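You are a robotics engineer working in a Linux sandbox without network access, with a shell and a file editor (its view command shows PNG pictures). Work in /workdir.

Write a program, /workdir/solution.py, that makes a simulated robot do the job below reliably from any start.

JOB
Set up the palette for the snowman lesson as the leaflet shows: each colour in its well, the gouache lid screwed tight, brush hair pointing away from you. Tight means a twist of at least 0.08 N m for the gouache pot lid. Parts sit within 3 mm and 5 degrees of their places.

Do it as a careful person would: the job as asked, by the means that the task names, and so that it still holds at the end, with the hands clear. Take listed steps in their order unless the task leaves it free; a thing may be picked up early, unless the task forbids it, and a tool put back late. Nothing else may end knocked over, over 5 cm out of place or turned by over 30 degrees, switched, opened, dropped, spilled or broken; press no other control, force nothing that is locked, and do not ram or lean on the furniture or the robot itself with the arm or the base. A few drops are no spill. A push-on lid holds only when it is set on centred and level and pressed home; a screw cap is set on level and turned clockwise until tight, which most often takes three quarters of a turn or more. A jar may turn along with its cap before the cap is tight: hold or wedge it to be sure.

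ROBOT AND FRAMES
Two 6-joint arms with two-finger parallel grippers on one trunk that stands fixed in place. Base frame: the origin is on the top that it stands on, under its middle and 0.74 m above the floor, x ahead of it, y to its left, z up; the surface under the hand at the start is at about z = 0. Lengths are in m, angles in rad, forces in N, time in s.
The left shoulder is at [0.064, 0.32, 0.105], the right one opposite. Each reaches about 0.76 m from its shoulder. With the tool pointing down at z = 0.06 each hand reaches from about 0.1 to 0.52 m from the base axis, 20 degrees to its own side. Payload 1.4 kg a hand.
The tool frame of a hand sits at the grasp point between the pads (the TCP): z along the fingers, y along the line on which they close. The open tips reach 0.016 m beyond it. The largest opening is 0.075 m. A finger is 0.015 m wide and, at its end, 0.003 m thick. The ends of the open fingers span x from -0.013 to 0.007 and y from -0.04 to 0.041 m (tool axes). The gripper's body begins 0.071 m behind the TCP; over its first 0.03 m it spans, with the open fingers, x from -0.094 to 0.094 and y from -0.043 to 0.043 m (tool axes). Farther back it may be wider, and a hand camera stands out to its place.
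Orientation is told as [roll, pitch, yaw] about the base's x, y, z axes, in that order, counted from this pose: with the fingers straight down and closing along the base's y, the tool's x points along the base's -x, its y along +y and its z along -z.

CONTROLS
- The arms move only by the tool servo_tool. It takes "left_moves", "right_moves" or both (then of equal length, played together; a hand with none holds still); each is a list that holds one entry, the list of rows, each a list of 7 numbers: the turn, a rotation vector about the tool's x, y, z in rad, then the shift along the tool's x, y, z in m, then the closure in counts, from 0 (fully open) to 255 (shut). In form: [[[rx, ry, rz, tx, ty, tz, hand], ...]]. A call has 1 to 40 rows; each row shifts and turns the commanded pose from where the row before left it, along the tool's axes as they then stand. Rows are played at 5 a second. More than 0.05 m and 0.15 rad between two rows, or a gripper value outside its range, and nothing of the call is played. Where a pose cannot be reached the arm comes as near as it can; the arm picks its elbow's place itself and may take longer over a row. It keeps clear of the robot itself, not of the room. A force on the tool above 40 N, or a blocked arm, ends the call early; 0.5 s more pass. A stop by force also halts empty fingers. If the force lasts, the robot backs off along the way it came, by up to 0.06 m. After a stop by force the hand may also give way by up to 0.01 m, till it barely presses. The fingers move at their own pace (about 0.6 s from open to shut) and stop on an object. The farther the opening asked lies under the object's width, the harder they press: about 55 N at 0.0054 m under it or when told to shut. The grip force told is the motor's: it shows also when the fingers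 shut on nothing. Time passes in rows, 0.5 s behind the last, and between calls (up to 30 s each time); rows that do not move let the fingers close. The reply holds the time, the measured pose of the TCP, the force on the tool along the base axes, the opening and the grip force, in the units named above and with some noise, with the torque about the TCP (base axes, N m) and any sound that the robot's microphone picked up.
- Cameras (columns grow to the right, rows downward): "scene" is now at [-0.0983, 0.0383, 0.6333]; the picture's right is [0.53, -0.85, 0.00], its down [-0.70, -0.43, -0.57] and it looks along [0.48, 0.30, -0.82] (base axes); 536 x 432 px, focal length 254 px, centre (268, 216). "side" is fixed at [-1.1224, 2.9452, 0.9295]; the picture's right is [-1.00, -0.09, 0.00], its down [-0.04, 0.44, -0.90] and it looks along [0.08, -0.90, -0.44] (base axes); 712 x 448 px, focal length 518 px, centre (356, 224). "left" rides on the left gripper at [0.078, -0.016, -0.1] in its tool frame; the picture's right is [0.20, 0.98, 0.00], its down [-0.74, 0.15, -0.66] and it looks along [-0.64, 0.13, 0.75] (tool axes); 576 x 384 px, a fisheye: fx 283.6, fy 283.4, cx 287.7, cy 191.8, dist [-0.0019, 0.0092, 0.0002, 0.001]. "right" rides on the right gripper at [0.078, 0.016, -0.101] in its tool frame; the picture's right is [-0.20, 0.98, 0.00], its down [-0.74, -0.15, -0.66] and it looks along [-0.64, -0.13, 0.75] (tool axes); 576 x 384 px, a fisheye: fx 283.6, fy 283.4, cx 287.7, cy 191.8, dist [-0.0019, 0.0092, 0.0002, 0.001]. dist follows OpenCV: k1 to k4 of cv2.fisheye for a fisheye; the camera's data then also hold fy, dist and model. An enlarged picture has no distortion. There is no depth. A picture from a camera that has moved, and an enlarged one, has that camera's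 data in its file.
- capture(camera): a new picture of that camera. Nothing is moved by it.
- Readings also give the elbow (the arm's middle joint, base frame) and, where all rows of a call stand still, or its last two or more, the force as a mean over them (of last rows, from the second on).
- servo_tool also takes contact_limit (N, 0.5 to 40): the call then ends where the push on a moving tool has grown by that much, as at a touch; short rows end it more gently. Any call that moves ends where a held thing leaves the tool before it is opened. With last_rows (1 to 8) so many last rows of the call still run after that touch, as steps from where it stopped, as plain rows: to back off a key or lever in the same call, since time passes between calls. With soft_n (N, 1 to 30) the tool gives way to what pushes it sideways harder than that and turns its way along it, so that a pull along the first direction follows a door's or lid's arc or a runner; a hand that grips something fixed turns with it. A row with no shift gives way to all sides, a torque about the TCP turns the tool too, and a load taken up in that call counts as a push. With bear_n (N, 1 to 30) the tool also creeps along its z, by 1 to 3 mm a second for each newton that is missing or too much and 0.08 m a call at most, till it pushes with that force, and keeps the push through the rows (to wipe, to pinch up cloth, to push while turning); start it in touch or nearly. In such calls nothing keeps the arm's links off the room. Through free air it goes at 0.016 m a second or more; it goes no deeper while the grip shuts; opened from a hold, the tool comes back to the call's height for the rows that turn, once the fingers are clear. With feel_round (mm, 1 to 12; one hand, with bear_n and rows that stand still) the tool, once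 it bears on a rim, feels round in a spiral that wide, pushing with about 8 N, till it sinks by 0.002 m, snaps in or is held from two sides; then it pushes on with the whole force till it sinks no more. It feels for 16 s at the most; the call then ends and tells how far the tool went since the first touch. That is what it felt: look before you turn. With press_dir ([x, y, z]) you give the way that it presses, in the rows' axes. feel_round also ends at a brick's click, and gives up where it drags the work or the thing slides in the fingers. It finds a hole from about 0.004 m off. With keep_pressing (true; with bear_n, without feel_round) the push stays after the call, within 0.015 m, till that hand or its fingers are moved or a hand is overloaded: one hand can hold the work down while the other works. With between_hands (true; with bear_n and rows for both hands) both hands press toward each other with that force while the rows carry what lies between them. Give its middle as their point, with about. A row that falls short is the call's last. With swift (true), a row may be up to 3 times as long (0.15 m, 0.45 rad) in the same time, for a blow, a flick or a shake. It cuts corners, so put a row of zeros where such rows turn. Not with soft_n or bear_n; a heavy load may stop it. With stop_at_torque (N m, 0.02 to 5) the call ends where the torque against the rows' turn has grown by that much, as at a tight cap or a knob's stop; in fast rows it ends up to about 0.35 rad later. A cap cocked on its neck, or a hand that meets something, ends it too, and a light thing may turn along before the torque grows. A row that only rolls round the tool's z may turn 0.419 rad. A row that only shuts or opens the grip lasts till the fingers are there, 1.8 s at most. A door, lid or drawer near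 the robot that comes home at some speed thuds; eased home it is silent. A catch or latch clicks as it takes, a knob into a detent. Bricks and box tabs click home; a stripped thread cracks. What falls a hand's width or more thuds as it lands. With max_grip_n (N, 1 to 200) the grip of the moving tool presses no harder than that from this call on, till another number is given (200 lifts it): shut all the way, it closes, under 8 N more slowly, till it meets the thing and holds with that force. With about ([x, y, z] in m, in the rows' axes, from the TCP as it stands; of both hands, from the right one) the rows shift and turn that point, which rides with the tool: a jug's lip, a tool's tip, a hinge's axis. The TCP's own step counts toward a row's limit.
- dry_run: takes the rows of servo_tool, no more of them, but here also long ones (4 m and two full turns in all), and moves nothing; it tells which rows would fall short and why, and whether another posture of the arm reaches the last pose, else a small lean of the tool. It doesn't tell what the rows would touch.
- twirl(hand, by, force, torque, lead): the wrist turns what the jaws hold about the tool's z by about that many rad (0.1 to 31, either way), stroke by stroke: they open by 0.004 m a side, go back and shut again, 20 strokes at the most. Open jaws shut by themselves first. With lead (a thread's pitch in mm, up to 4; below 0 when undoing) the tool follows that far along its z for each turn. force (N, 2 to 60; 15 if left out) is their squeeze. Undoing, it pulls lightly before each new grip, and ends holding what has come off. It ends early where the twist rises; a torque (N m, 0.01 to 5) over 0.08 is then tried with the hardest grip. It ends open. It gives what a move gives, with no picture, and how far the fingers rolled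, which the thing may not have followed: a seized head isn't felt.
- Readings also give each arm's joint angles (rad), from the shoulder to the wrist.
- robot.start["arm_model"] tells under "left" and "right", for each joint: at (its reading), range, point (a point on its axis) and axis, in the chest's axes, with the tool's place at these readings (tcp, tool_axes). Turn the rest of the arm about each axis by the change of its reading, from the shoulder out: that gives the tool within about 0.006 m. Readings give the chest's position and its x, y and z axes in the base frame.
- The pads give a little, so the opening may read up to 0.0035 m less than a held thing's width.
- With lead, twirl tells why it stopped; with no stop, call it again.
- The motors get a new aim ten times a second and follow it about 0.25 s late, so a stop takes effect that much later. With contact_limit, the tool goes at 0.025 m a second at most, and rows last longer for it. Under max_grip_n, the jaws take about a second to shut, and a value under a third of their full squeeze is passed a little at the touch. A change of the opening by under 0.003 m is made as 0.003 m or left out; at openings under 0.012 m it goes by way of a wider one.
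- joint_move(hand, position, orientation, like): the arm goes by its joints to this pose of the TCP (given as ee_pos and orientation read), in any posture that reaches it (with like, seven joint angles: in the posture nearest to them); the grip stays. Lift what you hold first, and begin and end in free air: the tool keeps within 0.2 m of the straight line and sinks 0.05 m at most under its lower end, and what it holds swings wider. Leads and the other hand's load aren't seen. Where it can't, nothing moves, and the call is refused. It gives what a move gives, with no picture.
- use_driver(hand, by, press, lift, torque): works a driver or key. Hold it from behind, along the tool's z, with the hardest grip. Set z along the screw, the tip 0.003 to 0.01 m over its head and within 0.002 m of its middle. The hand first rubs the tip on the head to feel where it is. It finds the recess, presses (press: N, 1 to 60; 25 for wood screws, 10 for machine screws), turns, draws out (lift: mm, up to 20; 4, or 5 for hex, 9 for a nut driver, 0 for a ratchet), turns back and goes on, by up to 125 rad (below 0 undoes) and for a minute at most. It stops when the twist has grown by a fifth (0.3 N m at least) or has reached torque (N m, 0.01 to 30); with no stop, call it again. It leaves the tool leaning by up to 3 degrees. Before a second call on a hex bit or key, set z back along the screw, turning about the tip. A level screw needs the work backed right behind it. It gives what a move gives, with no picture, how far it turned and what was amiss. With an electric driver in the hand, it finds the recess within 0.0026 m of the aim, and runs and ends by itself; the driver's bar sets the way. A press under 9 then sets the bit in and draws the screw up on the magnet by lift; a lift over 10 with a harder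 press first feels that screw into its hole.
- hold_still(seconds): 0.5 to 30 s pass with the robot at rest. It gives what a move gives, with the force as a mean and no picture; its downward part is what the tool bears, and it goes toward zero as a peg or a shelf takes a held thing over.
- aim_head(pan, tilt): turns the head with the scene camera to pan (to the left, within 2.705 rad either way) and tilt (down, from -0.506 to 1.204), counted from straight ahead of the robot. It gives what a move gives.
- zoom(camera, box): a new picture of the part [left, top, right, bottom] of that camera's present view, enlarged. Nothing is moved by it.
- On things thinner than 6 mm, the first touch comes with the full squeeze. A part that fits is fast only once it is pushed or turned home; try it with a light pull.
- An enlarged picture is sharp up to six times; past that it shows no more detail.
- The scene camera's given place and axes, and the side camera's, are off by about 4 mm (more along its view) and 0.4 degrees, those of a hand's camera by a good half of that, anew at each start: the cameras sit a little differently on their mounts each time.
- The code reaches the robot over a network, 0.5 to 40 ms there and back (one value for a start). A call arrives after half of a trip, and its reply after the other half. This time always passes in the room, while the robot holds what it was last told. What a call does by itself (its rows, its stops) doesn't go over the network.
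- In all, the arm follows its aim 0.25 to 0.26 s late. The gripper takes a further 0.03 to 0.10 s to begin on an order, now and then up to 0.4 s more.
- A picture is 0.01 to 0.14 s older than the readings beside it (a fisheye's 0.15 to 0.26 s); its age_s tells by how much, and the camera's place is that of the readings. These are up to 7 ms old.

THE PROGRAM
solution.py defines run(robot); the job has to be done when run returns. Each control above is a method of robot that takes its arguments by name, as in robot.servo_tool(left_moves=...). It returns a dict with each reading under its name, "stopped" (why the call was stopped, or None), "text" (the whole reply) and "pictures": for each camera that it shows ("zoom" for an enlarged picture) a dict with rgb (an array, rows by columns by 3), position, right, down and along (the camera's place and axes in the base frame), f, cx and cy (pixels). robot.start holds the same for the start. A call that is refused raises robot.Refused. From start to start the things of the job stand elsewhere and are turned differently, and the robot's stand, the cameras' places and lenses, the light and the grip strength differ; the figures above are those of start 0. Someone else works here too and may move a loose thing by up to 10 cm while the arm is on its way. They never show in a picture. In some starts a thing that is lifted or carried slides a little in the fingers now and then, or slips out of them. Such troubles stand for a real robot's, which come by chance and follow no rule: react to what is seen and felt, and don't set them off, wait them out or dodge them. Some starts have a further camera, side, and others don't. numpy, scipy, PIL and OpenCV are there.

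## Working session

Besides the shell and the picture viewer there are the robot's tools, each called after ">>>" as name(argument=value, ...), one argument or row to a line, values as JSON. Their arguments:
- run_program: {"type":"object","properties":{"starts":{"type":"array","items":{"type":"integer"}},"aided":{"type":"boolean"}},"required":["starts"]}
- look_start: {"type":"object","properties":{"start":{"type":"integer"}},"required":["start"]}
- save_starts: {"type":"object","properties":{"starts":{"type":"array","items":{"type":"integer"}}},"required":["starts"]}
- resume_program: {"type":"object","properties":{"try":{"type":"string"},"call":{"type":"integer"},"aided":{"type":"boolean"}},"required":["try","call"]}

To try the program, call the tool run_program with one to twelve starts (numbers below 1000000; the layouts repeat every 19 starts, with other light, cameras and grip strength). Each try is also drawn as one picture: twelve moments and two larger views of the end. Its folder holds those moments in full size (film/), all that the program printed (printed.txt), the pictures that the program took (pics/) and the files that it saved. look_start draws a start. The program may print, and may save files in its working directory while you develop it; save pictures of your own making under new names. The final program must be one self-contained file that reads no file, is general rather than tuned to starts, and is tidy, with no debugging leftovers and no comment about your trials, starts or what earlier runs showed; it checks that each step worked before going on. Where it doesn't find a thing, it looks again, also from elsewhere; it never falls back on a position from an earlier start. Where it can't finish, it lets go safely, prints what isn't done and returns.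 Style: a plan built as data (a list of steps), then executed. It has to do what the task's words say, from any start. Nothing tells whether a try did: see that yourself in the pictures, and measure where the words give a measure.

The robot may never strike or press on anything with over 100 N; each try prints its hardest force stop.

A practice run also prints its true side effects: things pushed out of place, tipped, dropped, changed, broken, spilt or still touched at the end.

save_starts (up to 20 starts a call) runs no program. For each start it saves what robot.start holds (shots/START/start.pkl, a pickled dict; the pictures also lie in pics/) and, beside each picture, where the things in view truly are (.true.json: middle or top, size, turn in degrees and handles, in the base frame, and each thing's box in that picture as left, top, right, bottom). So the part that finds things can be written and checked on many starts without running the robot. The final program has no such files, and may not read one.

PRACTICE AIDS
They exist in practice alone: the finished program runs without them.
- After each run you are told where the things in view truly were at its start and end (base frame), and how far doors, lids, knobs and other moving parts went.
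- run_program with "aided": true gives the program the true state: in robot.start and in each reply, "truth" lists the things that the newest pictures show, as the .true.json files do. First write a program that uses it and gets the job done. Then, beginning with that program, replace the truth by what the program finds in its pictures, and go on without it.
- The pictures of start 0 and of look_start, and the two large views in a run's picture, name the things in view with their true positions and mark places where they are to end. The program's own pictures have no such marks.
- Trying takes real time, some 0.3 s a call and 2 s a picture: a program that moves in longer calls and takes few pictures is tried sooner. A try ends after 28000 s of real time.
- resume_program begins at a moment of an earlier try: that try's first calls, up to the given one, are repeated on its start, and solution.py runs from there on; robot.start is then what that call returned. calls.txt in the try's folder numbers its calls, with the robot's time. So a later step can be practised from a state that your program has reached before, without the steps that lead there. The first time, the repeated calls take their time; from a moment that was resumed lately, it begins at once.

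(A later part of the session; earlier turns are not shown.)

```bash
cd /workdir && cat build.py devtail.py dev.py tr.sh ed.py x3.py x4.py t14.py t13.py t10.py; ls runs
```

```text
"""build.py [dev]: writes solution.py"""
import sys,glob
src=''.join(open(f).read() for f in sorted(glob.glob('/workdir/src/*.py')))
if len(sys.argv)>1: src+='\n\n'+open('/workdir/devtail.py').read()+'\n'+(open(sys.argv[1]).read() if sys.argv[1]!='dev' else '')
open('/workdir/solution.py','w').write(src)
compile(src,'solution.py','exec'); print(len(src.splitlines()),'lines')
# ======== development only
import pickle,time,traceback,sys,os
np.set_printoptions(suppress=True,linewidth=200)
class Dev:
    robot=None; job=None; fits=[]; t0=time.time(); lines=open('trace.txt','w'); shots=0
def say(*a):
    print('[%d %.0fs %.0f]'%(Dev.robot.calls,Dev.robot.clock,time.time()-Dev.t0),*a,file=Dev.lines,flush=True)
class Logged:
    def __init__(s,robot,calls=0):
        s._r=robot; s.start=robot.start; s.Refused=robot.Refused; s.calls=calls; s.clock=0; s.truth={}; s.log=[]; s.see(robot.start)
    def see(s,r):
        s.clock=r.get('clock',s.clock)
        for x in r.get('truth') or []: s.truth[x['name']]=x
    def __getattr__(s,n):
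        def f(**k):
            r=getattr(s._r,n)(**k); s.calls+=1; s.see(r)
            s.log.append((s.calls,n,k,{a:b for a,b in r.items() if a not in('pictures','truth')}))
            if r.get('stopped') and 'as much as was asked' not in r['stopped']: say('   STOPPED',r['stopped'])
            t=r.get('text','')
            if 'ound' in t or 'heard' in t: say('   TEXT',[l for l in t.splitlines() if 'ound' in l or 'heard' in l])
            return r
        return f
def six(F): return '(%s | %s)'%(' '.join('%.1f'%(v*1e3) for v in F[:3,3]),' '.join('%.1f'%(v/DEG) for v in rotvec(F)))
TRUE_NAMES={'wash brush':'teal wash brush','gouache pot':'square gouache pot','dipper':'steel dipper'}
def true_of(thing):
    return Dev.robot.truth.get(TRUE_NAMES.get(thing.name,thing.name.replace(' pan',' paint pan')))
def true_text(thing):
    x=true_of(thing)
    if not x: return ''
    off=round((Dev.job.desk.origin[1,3]-.285)/.05)*.05
    c=np.array(x.get('centre',x.get('middle',(0,0,0))))-[.35,.285+off,PALETTE_TOP]-middle_of(thing.kind,thing.home)
    return 'TRUE rel home %s yaw %s tilt %s'%((c*1e3).round(1),x.get('yaw'),x.get('tilt'))
def true_err(thing):
    x=true_of(thing)
    if not x: return ''
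    off=round((Dev.job.desk.origin[1,3]-.285)/.05)*.05
    return 'ERR %s'%((apply(inv(Dev.job.desk.origin),thing.middle)-(np.array(x['centre'])-[.35,.285+off,PALETTE_TOP]))*1e3).round(1)
_aligned=aligned
def aligned(*a):
    Dev.fit=Dev.last; return _aligned(*a)
def keep(view,tag,**data):
    Dev.shots+=1
    d=dict(view.__dict__); d['image']=None; d['spread']={}; d['rgb']=cv2.imencode('.jpg',view.rgb,[1,97,cv2.IMWRITE_JPEG_SAMPLING_FACTOR,cv2.IMWRITE_JPEG_SAMPLING_FACTOR_444])[1]; d['hidden']=cv2.imencode('.png',view.hidden)[1]
    os.makedirs('views',exist_ok=True)
    pickle.dump(dict(view=d,state=state(Dev.job),truth=dict(Dev.robot.truth),**data),open('views/%04d_%s.pkl'%(Dev.robot.calls,tag),'wb'))
ARM_KEYS='errors footing sightings closure hold aim reading opening joints mount_error stated_mount white reply'.split()
def state(job):
    return dict(arms=[{**{k:getattr(a,k) for k in ARM_KEYS if k!='reply'},'load':a.load and a.load.name} for a in job.arms],
        things={n:dict(frame=t.frame,placed=t.placed,refuted=list(t.refuted),missed=list(t.missed)) for n,t in job.things.items()},
        desk=job.desk and (job.desk.origin,job.desk.palette),head_error=job.head_error,white=job.white,calls=Dev.robot.calls)
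def restore(job,st):
    for a,d in zip(job.arms,st['arms']): a.__dict__.update(d); a.load=d['load'] and job.things[d['load']]
    for n,d in st['things'].items(): job.things[n].__dict__.update(d)
    job.desk=Desk(st['desk'][0],list(job.things.values()),job.arms); job.desk.palette=st['desk'][1]; job.head_error=st['head_error']; job.white=st['white']
def checkpoint(tag):
    os.makedirs('states',exist_ok=True)
    pickle.dump(state(Dev.job),open('states/%04d.pkl'%Dev.robot.calls,'wb')); say('CHECKPOINT',tag)
def begin(robot,resume=None):
    """resume: (run folder, call)"""
    Dev.robot=R=Logged(robot)
    if resume:
        base=resume[0]
        R.start=pickle.load(open('/workdir/runs/%s/start.pkl'%base,'rb'))
    pickle.dump(dict(R.start),open('start.pkl','wb'))
    Dev.job=job=Job(R)
    if resume:
        restore(job,pickle.load(open('/workdir/runs/%s/states/%04d.pkl'%resume,'rb')))
        R.calls=resume[1]; job.head=View(R.capture(camera='scene')['pictures']['scene'])
    return job
def finish():
    pickle.dump(Dev.robot.log,open('log.pkl','wb'))
def wrap_method(cls,name,after=None,before=None):
    f=getattr(cls,name)
    def g(s,*a,**k):
        if before: before(s,*a,**k)
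        try: r=f(s,*a,**k)
        except Trouble as e:
            if not hasattr(e,'told'): e.told=1; say('TROUBLE in',name,':',e)
            raise
        if after: after(r,s,*a,**k)
        return r
    setattr(cls,name,g)
_refine=refine
def refine(*a,**k):
    f=_refine(*a,**k); Dev.last=f; return f
_best=best_fit
def best_fit(*a):
    f=_best(*a); Dev.last=f; return f
wrap_method(Arm,'look',lambda r,s,*a:keep(r,s.side+('_zoom' if a else '_wide')))
wrap_method(Job,'head_view',lambda r,s,*a:keep(r,'head'))
wrap_method(Arm,'find_fingers',lambda r,s:say('fingers',s.side,r,'%.2f'%Dev.last.score,six(s.mount_error)))
wrap_method(Arm,'learn',lambda r,s,seen,c,p:say('learn',s.side,(s.errors*np.r_[[1/DEG]*8,[1e3]*3]).round(1),'res',six(inv(p)@s.tool@seen)))
wrap_method(Job,'palette_in',lambda r,s,*a,**k:say('palette %.2f seen %.2f'%(r.score,r.seen),six(inv(s.desk.palette)@r.frame)))
def _ex_before(s,arm,t): Dev.before=t.frame
wrap_method(Job,'examine',lambda r,s,arm,t:say('examine',t.name,'moved',((t.middle-middle_of(t.kind,Dev.before))*1e3).round(1),'%.1f deg'%(gap(t.frame,Dev.before)[1]/DEG),'tilt %.1f'%(tilt_of(t.frame)/DEG),'z %.1f'%(t.frame[2,3]*1e3),'score %.2f'%Dev.fit.score,true_err(t)),_ex_before)
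def _il_before(s,arm): Dev.before=arm.hold
wrap_method(Job,'inspect_load',lambda r,s,arm:say('load %.2f/%.2f'%(Dev.last.score,Dev.last.seen),'change (tool axes)',((arm.hold[:3,3]-Dev.before[:3,3])*1e3).round(1),(rotvec(arm.hold@inv(Dev.before))/DEG).round(1),'y %.1f'%(apply(arm.hold,arm.load.kind.pinch)[1]*1e3),'w %.1f'%(arm.opening*1e3),true_text(arm.load)),_il_before)
def _slide(r,s,*frames,**k):
    frame=frames[-1]
    if k.get('speed',.5)>.3: return
    e=s.tool@inv(frame); say('   miss',((s.tool[:3,3]-frame[:3,3])*1e3).round(1),(rotvec(e)/DEG).round(1),'F',s.reply[s.side+'_contact_force'],'STOP' if r else '',true_text(s.load) if s.load else '')
wrap_method(Arm,'slide',_slide)
def _tr(r,s,*a):
    sl=lambda x:np.arccos(-x.tool[2,2])/DEG
    say('plan',s.thing.name,r and '%s cost %.1f slant %.0f/%.0f open %.0f home %s skew %.0f to %s'%(r.arm.side,r.cost,sl(r.pick),sl(r.put),r.pick.opening*1e3,r.home,gap(r.pick.tool,r.pick.frame@r.grip)[1]/DEG,six(r.put.frame)))
wrap_method(Planner,'next_transfer',_tr)
wrap_method(Job,'pick',lambda _,s,t,r:say('picked',t.name,'w %.1f'%(r.arm.opening*1e3),r.arm.reply[r.arm.side+'_gripper_force']))
wrap_method(Job,'confirm',lambda r,s,arm,t:say('CONFIRMED',t.name,'%.2f'%Dev.last.score,six(inv(s.desk.palette@t.home)@aligned(t.kind,t.frame,s.desk.palette@t.home)),true_text(t)))
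wrap_method(Job,'sweep_for_missing',lambda r,s,*a:say('swept; missing',[t.name for t in s.desk.things if t.frame is None],'tilted',[(t.name,round(tilt_of(t.frame)/DEG)) for t in s.desk.lying() if tilt_of(t.frame)>.15]))
wrap_method(Job,'check_palette',lambda r,s:say('head palette %.2f'%Dev.last.score,six(s.desk.palette)))
for _n in('travel','rest','insert','line_up','release','calibrate','place','advance','take_aim','carry','find'): wrap_method(Job,_n)
import sys,glob,pickle,importlib
def source(upto='z'):
    return ''.join(open(f).read() for f in sorted(glob.glob('/workdir/src/*.py')) if f.split('/')[-1][0]<=upto)
open('/workdir/v/_all.py','w').write(source())
sys.path.insert(0,'/workdir/v')
from _all import *
from mont import montage
np.set_printoptions(suppress=True,linewidth=200)
def load(run): return pickle.load(open(glob.glob('/workdir/runs/'+run+'/log.pkl')[0],'rb'))
def views(log):
    out=[];last=None
    for n,k,r in log:
        if 'left_ee_pos' in r: last=r
        if n in('zoom','capture'):
            c=View(list(r['pictures'].values())[0]); c.name=k['camera']; c.kind=n; c.reading=last; out.append(c)
    return out
def draw(v,model,frame,im=None,k=2,col=None):
    if im is None: im=cv2.resize(v.rgb[:,:,::-1],None,fx=k,fy=k,interpolation=cv2.INTER_CUBIC)
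    e,uv,n=imaged(v,model,frame)
    ok=v.shows(uv); e,uv,n=e[ok],uv[ok],n[ok]
    if len(e)==0: return im
    d,c=find_edges(v,e,uv,n,2)
    for p,dd,cc in zip(uv,d,c): cv2.circle(im,tuple(np.round(((p+.5)*k-.5)*16).astype(int)),18,col or ((0,255,0) if cc>0.03 and abs(dd)<1 else (0,0,255)),-1,cv2.LINE_AA,4)
    return im
def crop(v,im,frame,r=0.04,k=2):
    c=(v.project(frame[:3,3])*k).astype(int); h=int(r*v.scale(frame[:3,3])*k)
    return cv2.getRectSubPix(im,(2*h,2*h),(float(c[0]),float(c[1])))
def plane(v,frame,a,b,ra,rb,res=0.0001,gain=1):
    """rectify the plane through frame origin spanned by a (right), b (up); 5 mm grid"""
    A,B=np.meshgrid(np.arange(ra[0],ra[1],res),np.arange(rb[1],rb[0],-res))
    o=np.clip(sample(v.rgb,v.project(apply(frame,A[...,None]*a+B[...,None]*b)))*float(gain),0,255).astype(np.uint8)[:,:,::-1].copy()
    for x in np.arange(np.ceil(ra[0]*200),ra[1]*200):
        for y in np.arange(np.ceil(rb[0]*200),rb[1]*200):
            cv2.circle(o,(int(round((x/200-ra[0])/res)),int(round((rb[1]-y/200)/res))),3 if x==0 and y==0 else 1,(0,0,255),-1)
    return o
def shot(run,call):
    """a kept view with the job's state at that moment"""
    f=glob.glob('/workdir/runs/%s*/views/%04d_*.pkl'%(run,call))[0]; d=pickle.load(open(f,'rb')); v=View.__new__(View); v.__dict__.update(d['view'])
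    v.rgb=cv2.imdecode(v.rgb,1); v.hidden=cv2.imdecode(v.hidden,0); v.image=cv2.GaussianBlur(v.rgb.astype(np.float32),(0,0),0.7)
    class R: start=pickle.load(open(f.split('/views')[0]+'/start.pkl','rb')); Refused=Exception
    job=Job(R); st=d['state']
    for a,e in zip(job.arms,st['arms']): a.__dict__.update(e); a.footing=e.get('footing',pose(a.errors[6:9])); a.errors=np.r_[a.errors,0,0][:11]; a.load=e['load'] and job.things[e['load']]
    for n,e in st['things'].items(): job.things[n].__dict__.update(e)
    job.desk=Desk(st['desk'][0],list(job.things.values()),job.arms); job.desk.palette=st['desk'][1]; job.white=st['white']; job.truth=d['truth']
    return v,job
def six(F): return '(%s | %s)'%(' '.join('%.1f'%(v*1e3) for v in F[:3,3]),' '.join('%.1f'%(v/DEG) for v in rotvec(F)))
def tinted(v,im):
    m=cv2.resize(v.hidden,im.shape[1::-1],interpolation=cv2.INTER_NEAREST); c,_=cv2.findContours(m,cv2.RETR_LIST,cv2.CHAIN_APPROX_SIMPLE); cv2.drawContours(im,c,-1,(255,128,0),1); return im
#!/bin/bash
# tr.sh run [pattern]
for d in runs/$1*; do echo "== $d"; awk '{k=substr($0,index($0,"]"))} k!=p1&&k!=p2&&k!=p3{print} {p3=p2;p2=p1;p1=k}' $d/trace.txt | grep -E "${2:-.}" | sed -E 's/TRUE rel home/T/; s/change \(tool axes\)//; s/^\[([0-9]+) [0-9]+s [0-9]+\]/\1/; s/ +/ /g; s/-0\.0 /0 /g; s/\[ /[/g; s/ \]/]/g' | cut -c1-${3:-170}; done
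def sub(p,a,b,n=1):
    p='/workdir/src/'+p+'.py' if '.' not in p else '/workdir/'+p; s=open(p).read(); assert a in s,(p,a); open(p,'w').write(s.replace(a,b) if n==0 else s.replace(a,b,n))
def cut(p,a,b,new):
    p='/workdir/src/'+p+'.py' if '.' not in p else '/workdir/'+p; s=open(p).read(); i=s.index(a); j=s.index(b,i) if b else len(s); open(p,'w').write(s[:i]+new+s[j:])
def tour(job,points):
    for arm in job.arms:
        for point in points:
            P=apply(job.desk.palette,point); sight=(P-arm.chain.base)*[1,1,0]
            if norm(sight)>.5: continue
            job.employ(arm)
            for spin,lean,h in((-1.0,0,.085),(0,.1,.08),(1.0,0,.085),(0,.45,.09)):
                turn=rot((np.arctan2(sight[1],sight[0])+spin)*Z)@rot(-lean*Y)@FINGERS_DOWN
                tool=pose(P*[1,1,0]+h*Z-.02*turn[:,2]*[1,1,0],turn)
                if job.has_room(arm,tool):
                    job.travel(arm,tool); say('TOUR',point); arm.look(); arm.look(P,.075)
def run(robot):
    job=begin(robot)
    try:
        job.orient(); job.survey(); checkpoint('survey')
        for n in ['leaf green pan','black pan','mixing dish','gouache pot','dipper','tour','wash brush','round brush','lid']:
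            if n=='tour': tour(job,[(.072,.085,.005),(-.06,-.13,.01),(.05,-.157,.02)]); continue
            try: job.place(n)
            except Trouble as e: say('FAILED',e)
            checkpoint(n)
    except Exception: say(traceback.format_exc())
    finish()
def lid_pose(job,arm,tag):
    lid,pot=job.things['lid'],job.things['gouache pot']
    v=arm.look(apply(job.desk.palette@pot.home,.035*Z),.07)
    P=job.palette_in([v],arm); P=refine([v.without(job.desk.hulls(v))],palette_edges,P.frame,P.frame,np.repeat([3*MM,.3*DEG],3),(8,5,3,2,2))
    home=P.frame@pot.home
    f=max((refine([v],lid_edges,raised(home,h),raised(home,h),np.r_[3*MM,3*MM,5*MM,2*DEG,2*DEG,1*DEG],(10,7,5,3,2,2)) for h in (.034,.038,.042)),key=lambda f:f.score)
    say(tag,'lid %.2f'%f.score,six(inv(home)@f.frame),'tool',six(inv(home)@arm.tool@turned(np.pi*Y)),true_text(pot))
def run(robot):
    job=begin(robot,RESUME)
    try:
        arm=next(a for a in job.arms if a.load); s=arm.side
        arm.slide(raised(arm.tool,-.018),speed=.04,contact_limit=5)
        lid_pose(job,arm,'touch')
        total=0; tight=False
        sgn=arm.chain.signs[5]
        say('sign',sgn,arm.joints)
        for stroke in range(5):
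            start=arm.tool
            while sgn*arm.joints[5]<1.6 and not tight:
                before=arm.reading
                r=arm.play([[0,0,.12,0,0,0,255]]*3,bear_n=3,stop_at_torque=.15)
                total+=rotvec(inv(before)@arm.reading)[2]
                say('turn %.2f'%total,'J6 %.2f'%arm.joints[5],'d',((arm.tool-start)[:3,3]*1e3).round(1),'F',arm.reply[s+'_contact_force'],'M',arm.reply[s+'_moment'],'w',arm.opening,r)
                tight=bool(r)
            if tight: break
            arm.aim=arm.reading
            arm.open_to(.046); arm.play(arm.still(1))
            lid_pose(job,arm,'open')
            arm.slide(*[arm.tool@turned(-a*Z) for a in (1.1,2.2,3.3)],speed=1)
            lid_pose(job,arm,'back')
            arm.open_to(0); arm.play(arm.still(2),max_grip_n=GRIP_FORCE)
        for k in range(3):
            arm.note(job.robot.hold_still(seconds=.5)); say('M',arm.reply[s+'_moment'])
        lid_pose(job,arm,'tight')
        job.release(arm)
        lid_pose(job,arm,'end')
    except Exception: say(traceback.format_exc())
    finish()
RESUME=('013_start4',197)
from dev import *
import pickle,time,sys
T=pickle.load(open('truth.pkl','rb'))
OFF={0:0,1:0,4:0,6:0,7:-.1,9:-.1,15:-.35,2:-.4,3:-.4,8:-.4,11:-.4,14:-.4,17:-.4,5:-.5,10:-.5,12:-.5,16:-.5,18:-.5,13:-.6}
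class Fake:
    def __init__(s,start): s.start=start
NAMES=['leaf green','lemon','orange','ochre','turquoise','cobalt','violet','grey','sienna','red','rose','black']
def world(L):
    st=pickle.load(open('shots/%d/start.pkl'%L,'rb')); arms=[Arm(Fake(st),s) for s in('left','right')]
    P=pose((.35,.285+OFF[L],PALETTE_TOP)); th=[]
    def put(t,key,flip=0):
        x=[v for n,v in T[L].items() if key in n]
        if not x: return
        x=x[0]; R=rot(x['yaw']*DEG*Z); c=np.array(x['centre'])
        if x['tilt']>3:
            l=apply(inv(P),c); out=min([(abs(l[0]+.17),-X),(abs(l[0]-.17),X),(abs(l[1]-.45),Y)],key=lambda a:a[0])[1]
            R=rot(np.cross(Z,out)*x['tilt']*DEG)@R
        t.frame=pose(c-R[:,2]*t.kind.height/2,R)
    for n,w in zip(NAMES,PAN_WELLS): t=Thing(n,PAN,(0,0,0),(*w,-.009)); put(t,n+' '); th.append(t)
    t=Thing('dish',DISH,(0,0,0),(*DISH_WELL,-.009),-np.pi/2); t.frame=pose((.3,.015+OFF[L],.009),rot(0*Z)); put(t,'dish'); th.append(t)
    t=Thing('pot',POT,(0,0,0),(*POT_WELL,-.009)); put(t,'pot'); th.append(t)
    t=Thing('dipper',DIPPER,(0,0,0),(*DIPPER_WELL,-.009)); put(t,'dipper'); th.append(t)
    t=Thing('teal',WASH_BRUSH,(0,0,0),(0,.171,.0155)); t.frame=pose((.35,-.075+OFF[L],.025)); th.append(t)
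    t=Thing('redb',ROUND_BRUSH,(0,0,0),(0,.13,.014)); t.frame=pose((.35,-.13+OFF[L],.023)); th.append(t)
    return Desk(P,th,arms)
if __name__=='__main__':
  for L in map(int,sys.argv[1:]) if sys.argv[1:] else range(19):
    d=world(L); out=[]; t0=time.time()
    for t in d.things:
        if t.frame is None: out.append(t.name[:4]+':?'); continue
        o=''
        for k in range(3):
            p=Planner(d,t); tr=p.next_transfer(True)
            if tr is None: o+='NONE'; break
            sl=lambda a:np.arccos(-a.tool[2,2])/DEG
            o+='%s%.0f/%.0f'%(tr.arm.side[0],sl(tr.pick),sl(tr.put))+('*' if gap(tr.pick.tool,tr.pick.frame@tr.grip)[1]>.01 else '')+('!%.1f'%tr.pick.cost if tr.pick.cost>1.5 else '')
            if tr.home: break
            t.frame=settled(d,t.kind,tr.put.frame); o+='~>' if tilt_of(tr.put.frame)>.1 else '>'
        out.append(t.name[:4]+':'+o)
        t.frame=d.palette@t.home
    print(L,OFF[L],' '.join(out),'%.0fs'%(time.time()-t0))
from t10 import *
for s in map(int,sys.argv[1:]):
    desk,vs=setup(s); tiles=vs[1:]
    white=np.median(sample(vs[1].image,vs[1].project(apply(desk.palette,grid(np.linspace(-.04,.04,9),(.055,.112,-.125),(0,))))[None])[0],0); print('white',white.round())
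    def near(b):
        n,d=min(((n,norm(np.array(x['centre'][:2])-b[:2])) for n,x in T[s%19].items()),key=lambda x:x[1]); return n[:4] if d<.025 else '-'
    for kind,name in((PAN,'pan'),(POT,'pot'),(LID,'lid'),(DIPPER,'dip'),(DISH,'dish'),(WASH_BRUSH,'wash'),(ROUND_BRUSH,'round')):
        t=time.time(); S=sorted(sweep(desk,tiles,kind,LEVEL),key=lambda x:-x.score)
        print(name,'%.1f'%(time.time()-t),' '.join('%s:%.2f t%d %s'%(near(middle_of(kind,x.frame)),x.score,tilt_of(x.frame)/DEG,(x.colour/white*100).round().astype(int)) for x in S[:14 if kind is PAN else 3]))
from dev import *
import time,pickle,sys
T=pickle.load(open('truth.pkl','rb'))
class Fake:
    def __init__(s,start): s.start=start
def setup(s):
    log=load('010_start%d'%s); vs=views(log); P=pickle.load(open('runs/010_start%d/extra.pkl'%s,'rb'))['P']
    arms=[Arm(Fake(log[0][2]),side) for side in('left','right')]
    for a in arms: a.note(vs[0].reading)
    desk=Desk(P,[],arms)
    f=refine([vs[1]],palette_edges,P,P,[.02,.02,.01,.02,.02,.05],(12,8,5,3,2,2))
    print('palette',round(f.score,2),(untwist(inv(P)@f.frame)*1e3).round(1))
    corr=P@inv(f.frame)
    for v in vs: v.frame=corr@v.frame; desk.hide_robot(v)
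    return desk,vs
if __name__=='__main__':
  for s in map(int,sys.argv[1:]):
    desk,vs=setup(s); tiles=vs[1:]
    for kind,name in((PAN,'pan'),(POT,'pot'),(LID,'lid'),(DIPPER,'dip'),(DISH,'dish'),(WASH_BRUSH,'wash'),(ROUND_BRUSH,'round')):
        t=time.time(); out=[]
        for c in grid(np.arange(-.35,.2,.1),np.arange(-.45,.56,.1) if name in('pan','pot','lid','dip') else (-.45,-.35,-.25),(0,)):
            p=apply(desk.palette,c); v=min(tiles,key=lambda v:np.abs((v.project(p)-v.size/2)/v.size).max())
            m=scan(v,kind.edges,[resting(desk,kind,p,r) for r in stances(kind,[0])],0.06,3)
            out+=[(a,b,v) for a,b in m]
        out.sort(key=lambda x:-x[0]); keep=[]
        for a,b,v in out:
            if all(norm(b[:2,3]-k[1][:2,3])>0.025 for k in keep): keep.append((a,b,v))
            if len(keep)>(17 if name=='pan' else 3): break
        t1=time.time()
        r=[refine([v],kind.edges,b,b,[.01,.01,.005,.2,.2,.2],(5,4,3,2,2)) for a,b,v in keep]
        def near(b):
            n,d=min(((n,norm(np.array(x['centre'][:2])-b[:2,3])) for n,x in T[s%19].items()),key=lambda x:x[1]); return n[:4] if d<.02 else '-'
        print(name,'%.1f %.1f'%(t1-t,time.time()-t1),' '.join('%s:%.2f/%.2f'%(near(b),a,f.score) for (a,b,v),f in zip(keep,r)))
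002_start0
003_start0
004_start0
004_start13
005_start2
006_start2
008_start0
008_start4
009_start2
010_start38
010_start41
010_start45
010_start48
010_start53
010_start56
011_start3
012_start0
013_start12
013_start3
013_start4
014_start4
015_start4
016_start12
016_start4
017_start13
```

View /workdir/start0/pics/000_scene.png

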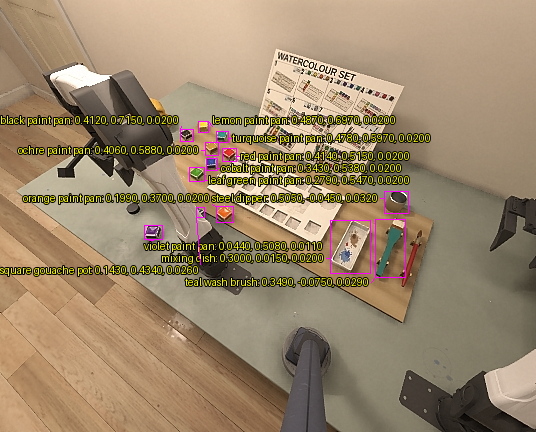

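```bash
cd /workdir && ls runs/013_start3 runs/016_start4; ./tr.sh 016_start4 . 200 | tail -30; cat x5.py | head -40; nproc; df -h /workdir | tail -1; du -sh runs
```

```text
runs/013_start3:
calls.txt
film
film.png
log.pkl
pics
printed.txt
solution.py
start.pkl
states
trace.txt
views

runs/016_start4:
calls.txt
dry.pkl
film
film.png
pics
printed.txt
solution.py
start.pkl
trace.txt
== runs/016_start4
import re
def run(robot):
    job=begin(robot); out=[]
    try:
        job.orient(); arm=job.arms[0]
        job.take_posture(job.arms[1],PARKED)
        for op in (.041,.075):
          arm.open_to(op)
          for heading in (1.57,.8,0):
            job.travel(arm,polar(arm,heading,.22,.12,0))
            for z in (.025,.06,.1):
                res=[]
                for spin in np.arange(-1.8,1.81,.3):
                    radii=np.linspace(.19,.07,31)
                    path=[arm.solve(polar(arm,heading,r,z,0)@turned(spin*Z),0) for r in radii]
                    n=next((k for k,j in enumerate(path) if j is None),len(path)); path=path[:n]
                    lead=[arm.joints+s*(path[0]-arm.joints) for s in np.linspace(0,1,9)[1:-1]]
                    t=robot.dry_run(left_moves=[arm.rows(lead+path)])['text']
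                    m=re.search(r'row ([\d, ]+)\(row (\d+): ([^;]*)',t)
                    res.append('%3.0f%s'%(radii[max(0,int(m[2])-8)]*1e3,'' if 'body' in m[3] else '*') if m else ' ok')
                say(op,heading,z,' '.join(res))
    except Exception: say(traceback.format_exc())
2
/dev/vda        252G  2.5G   79G   3% /
791M	runs
```

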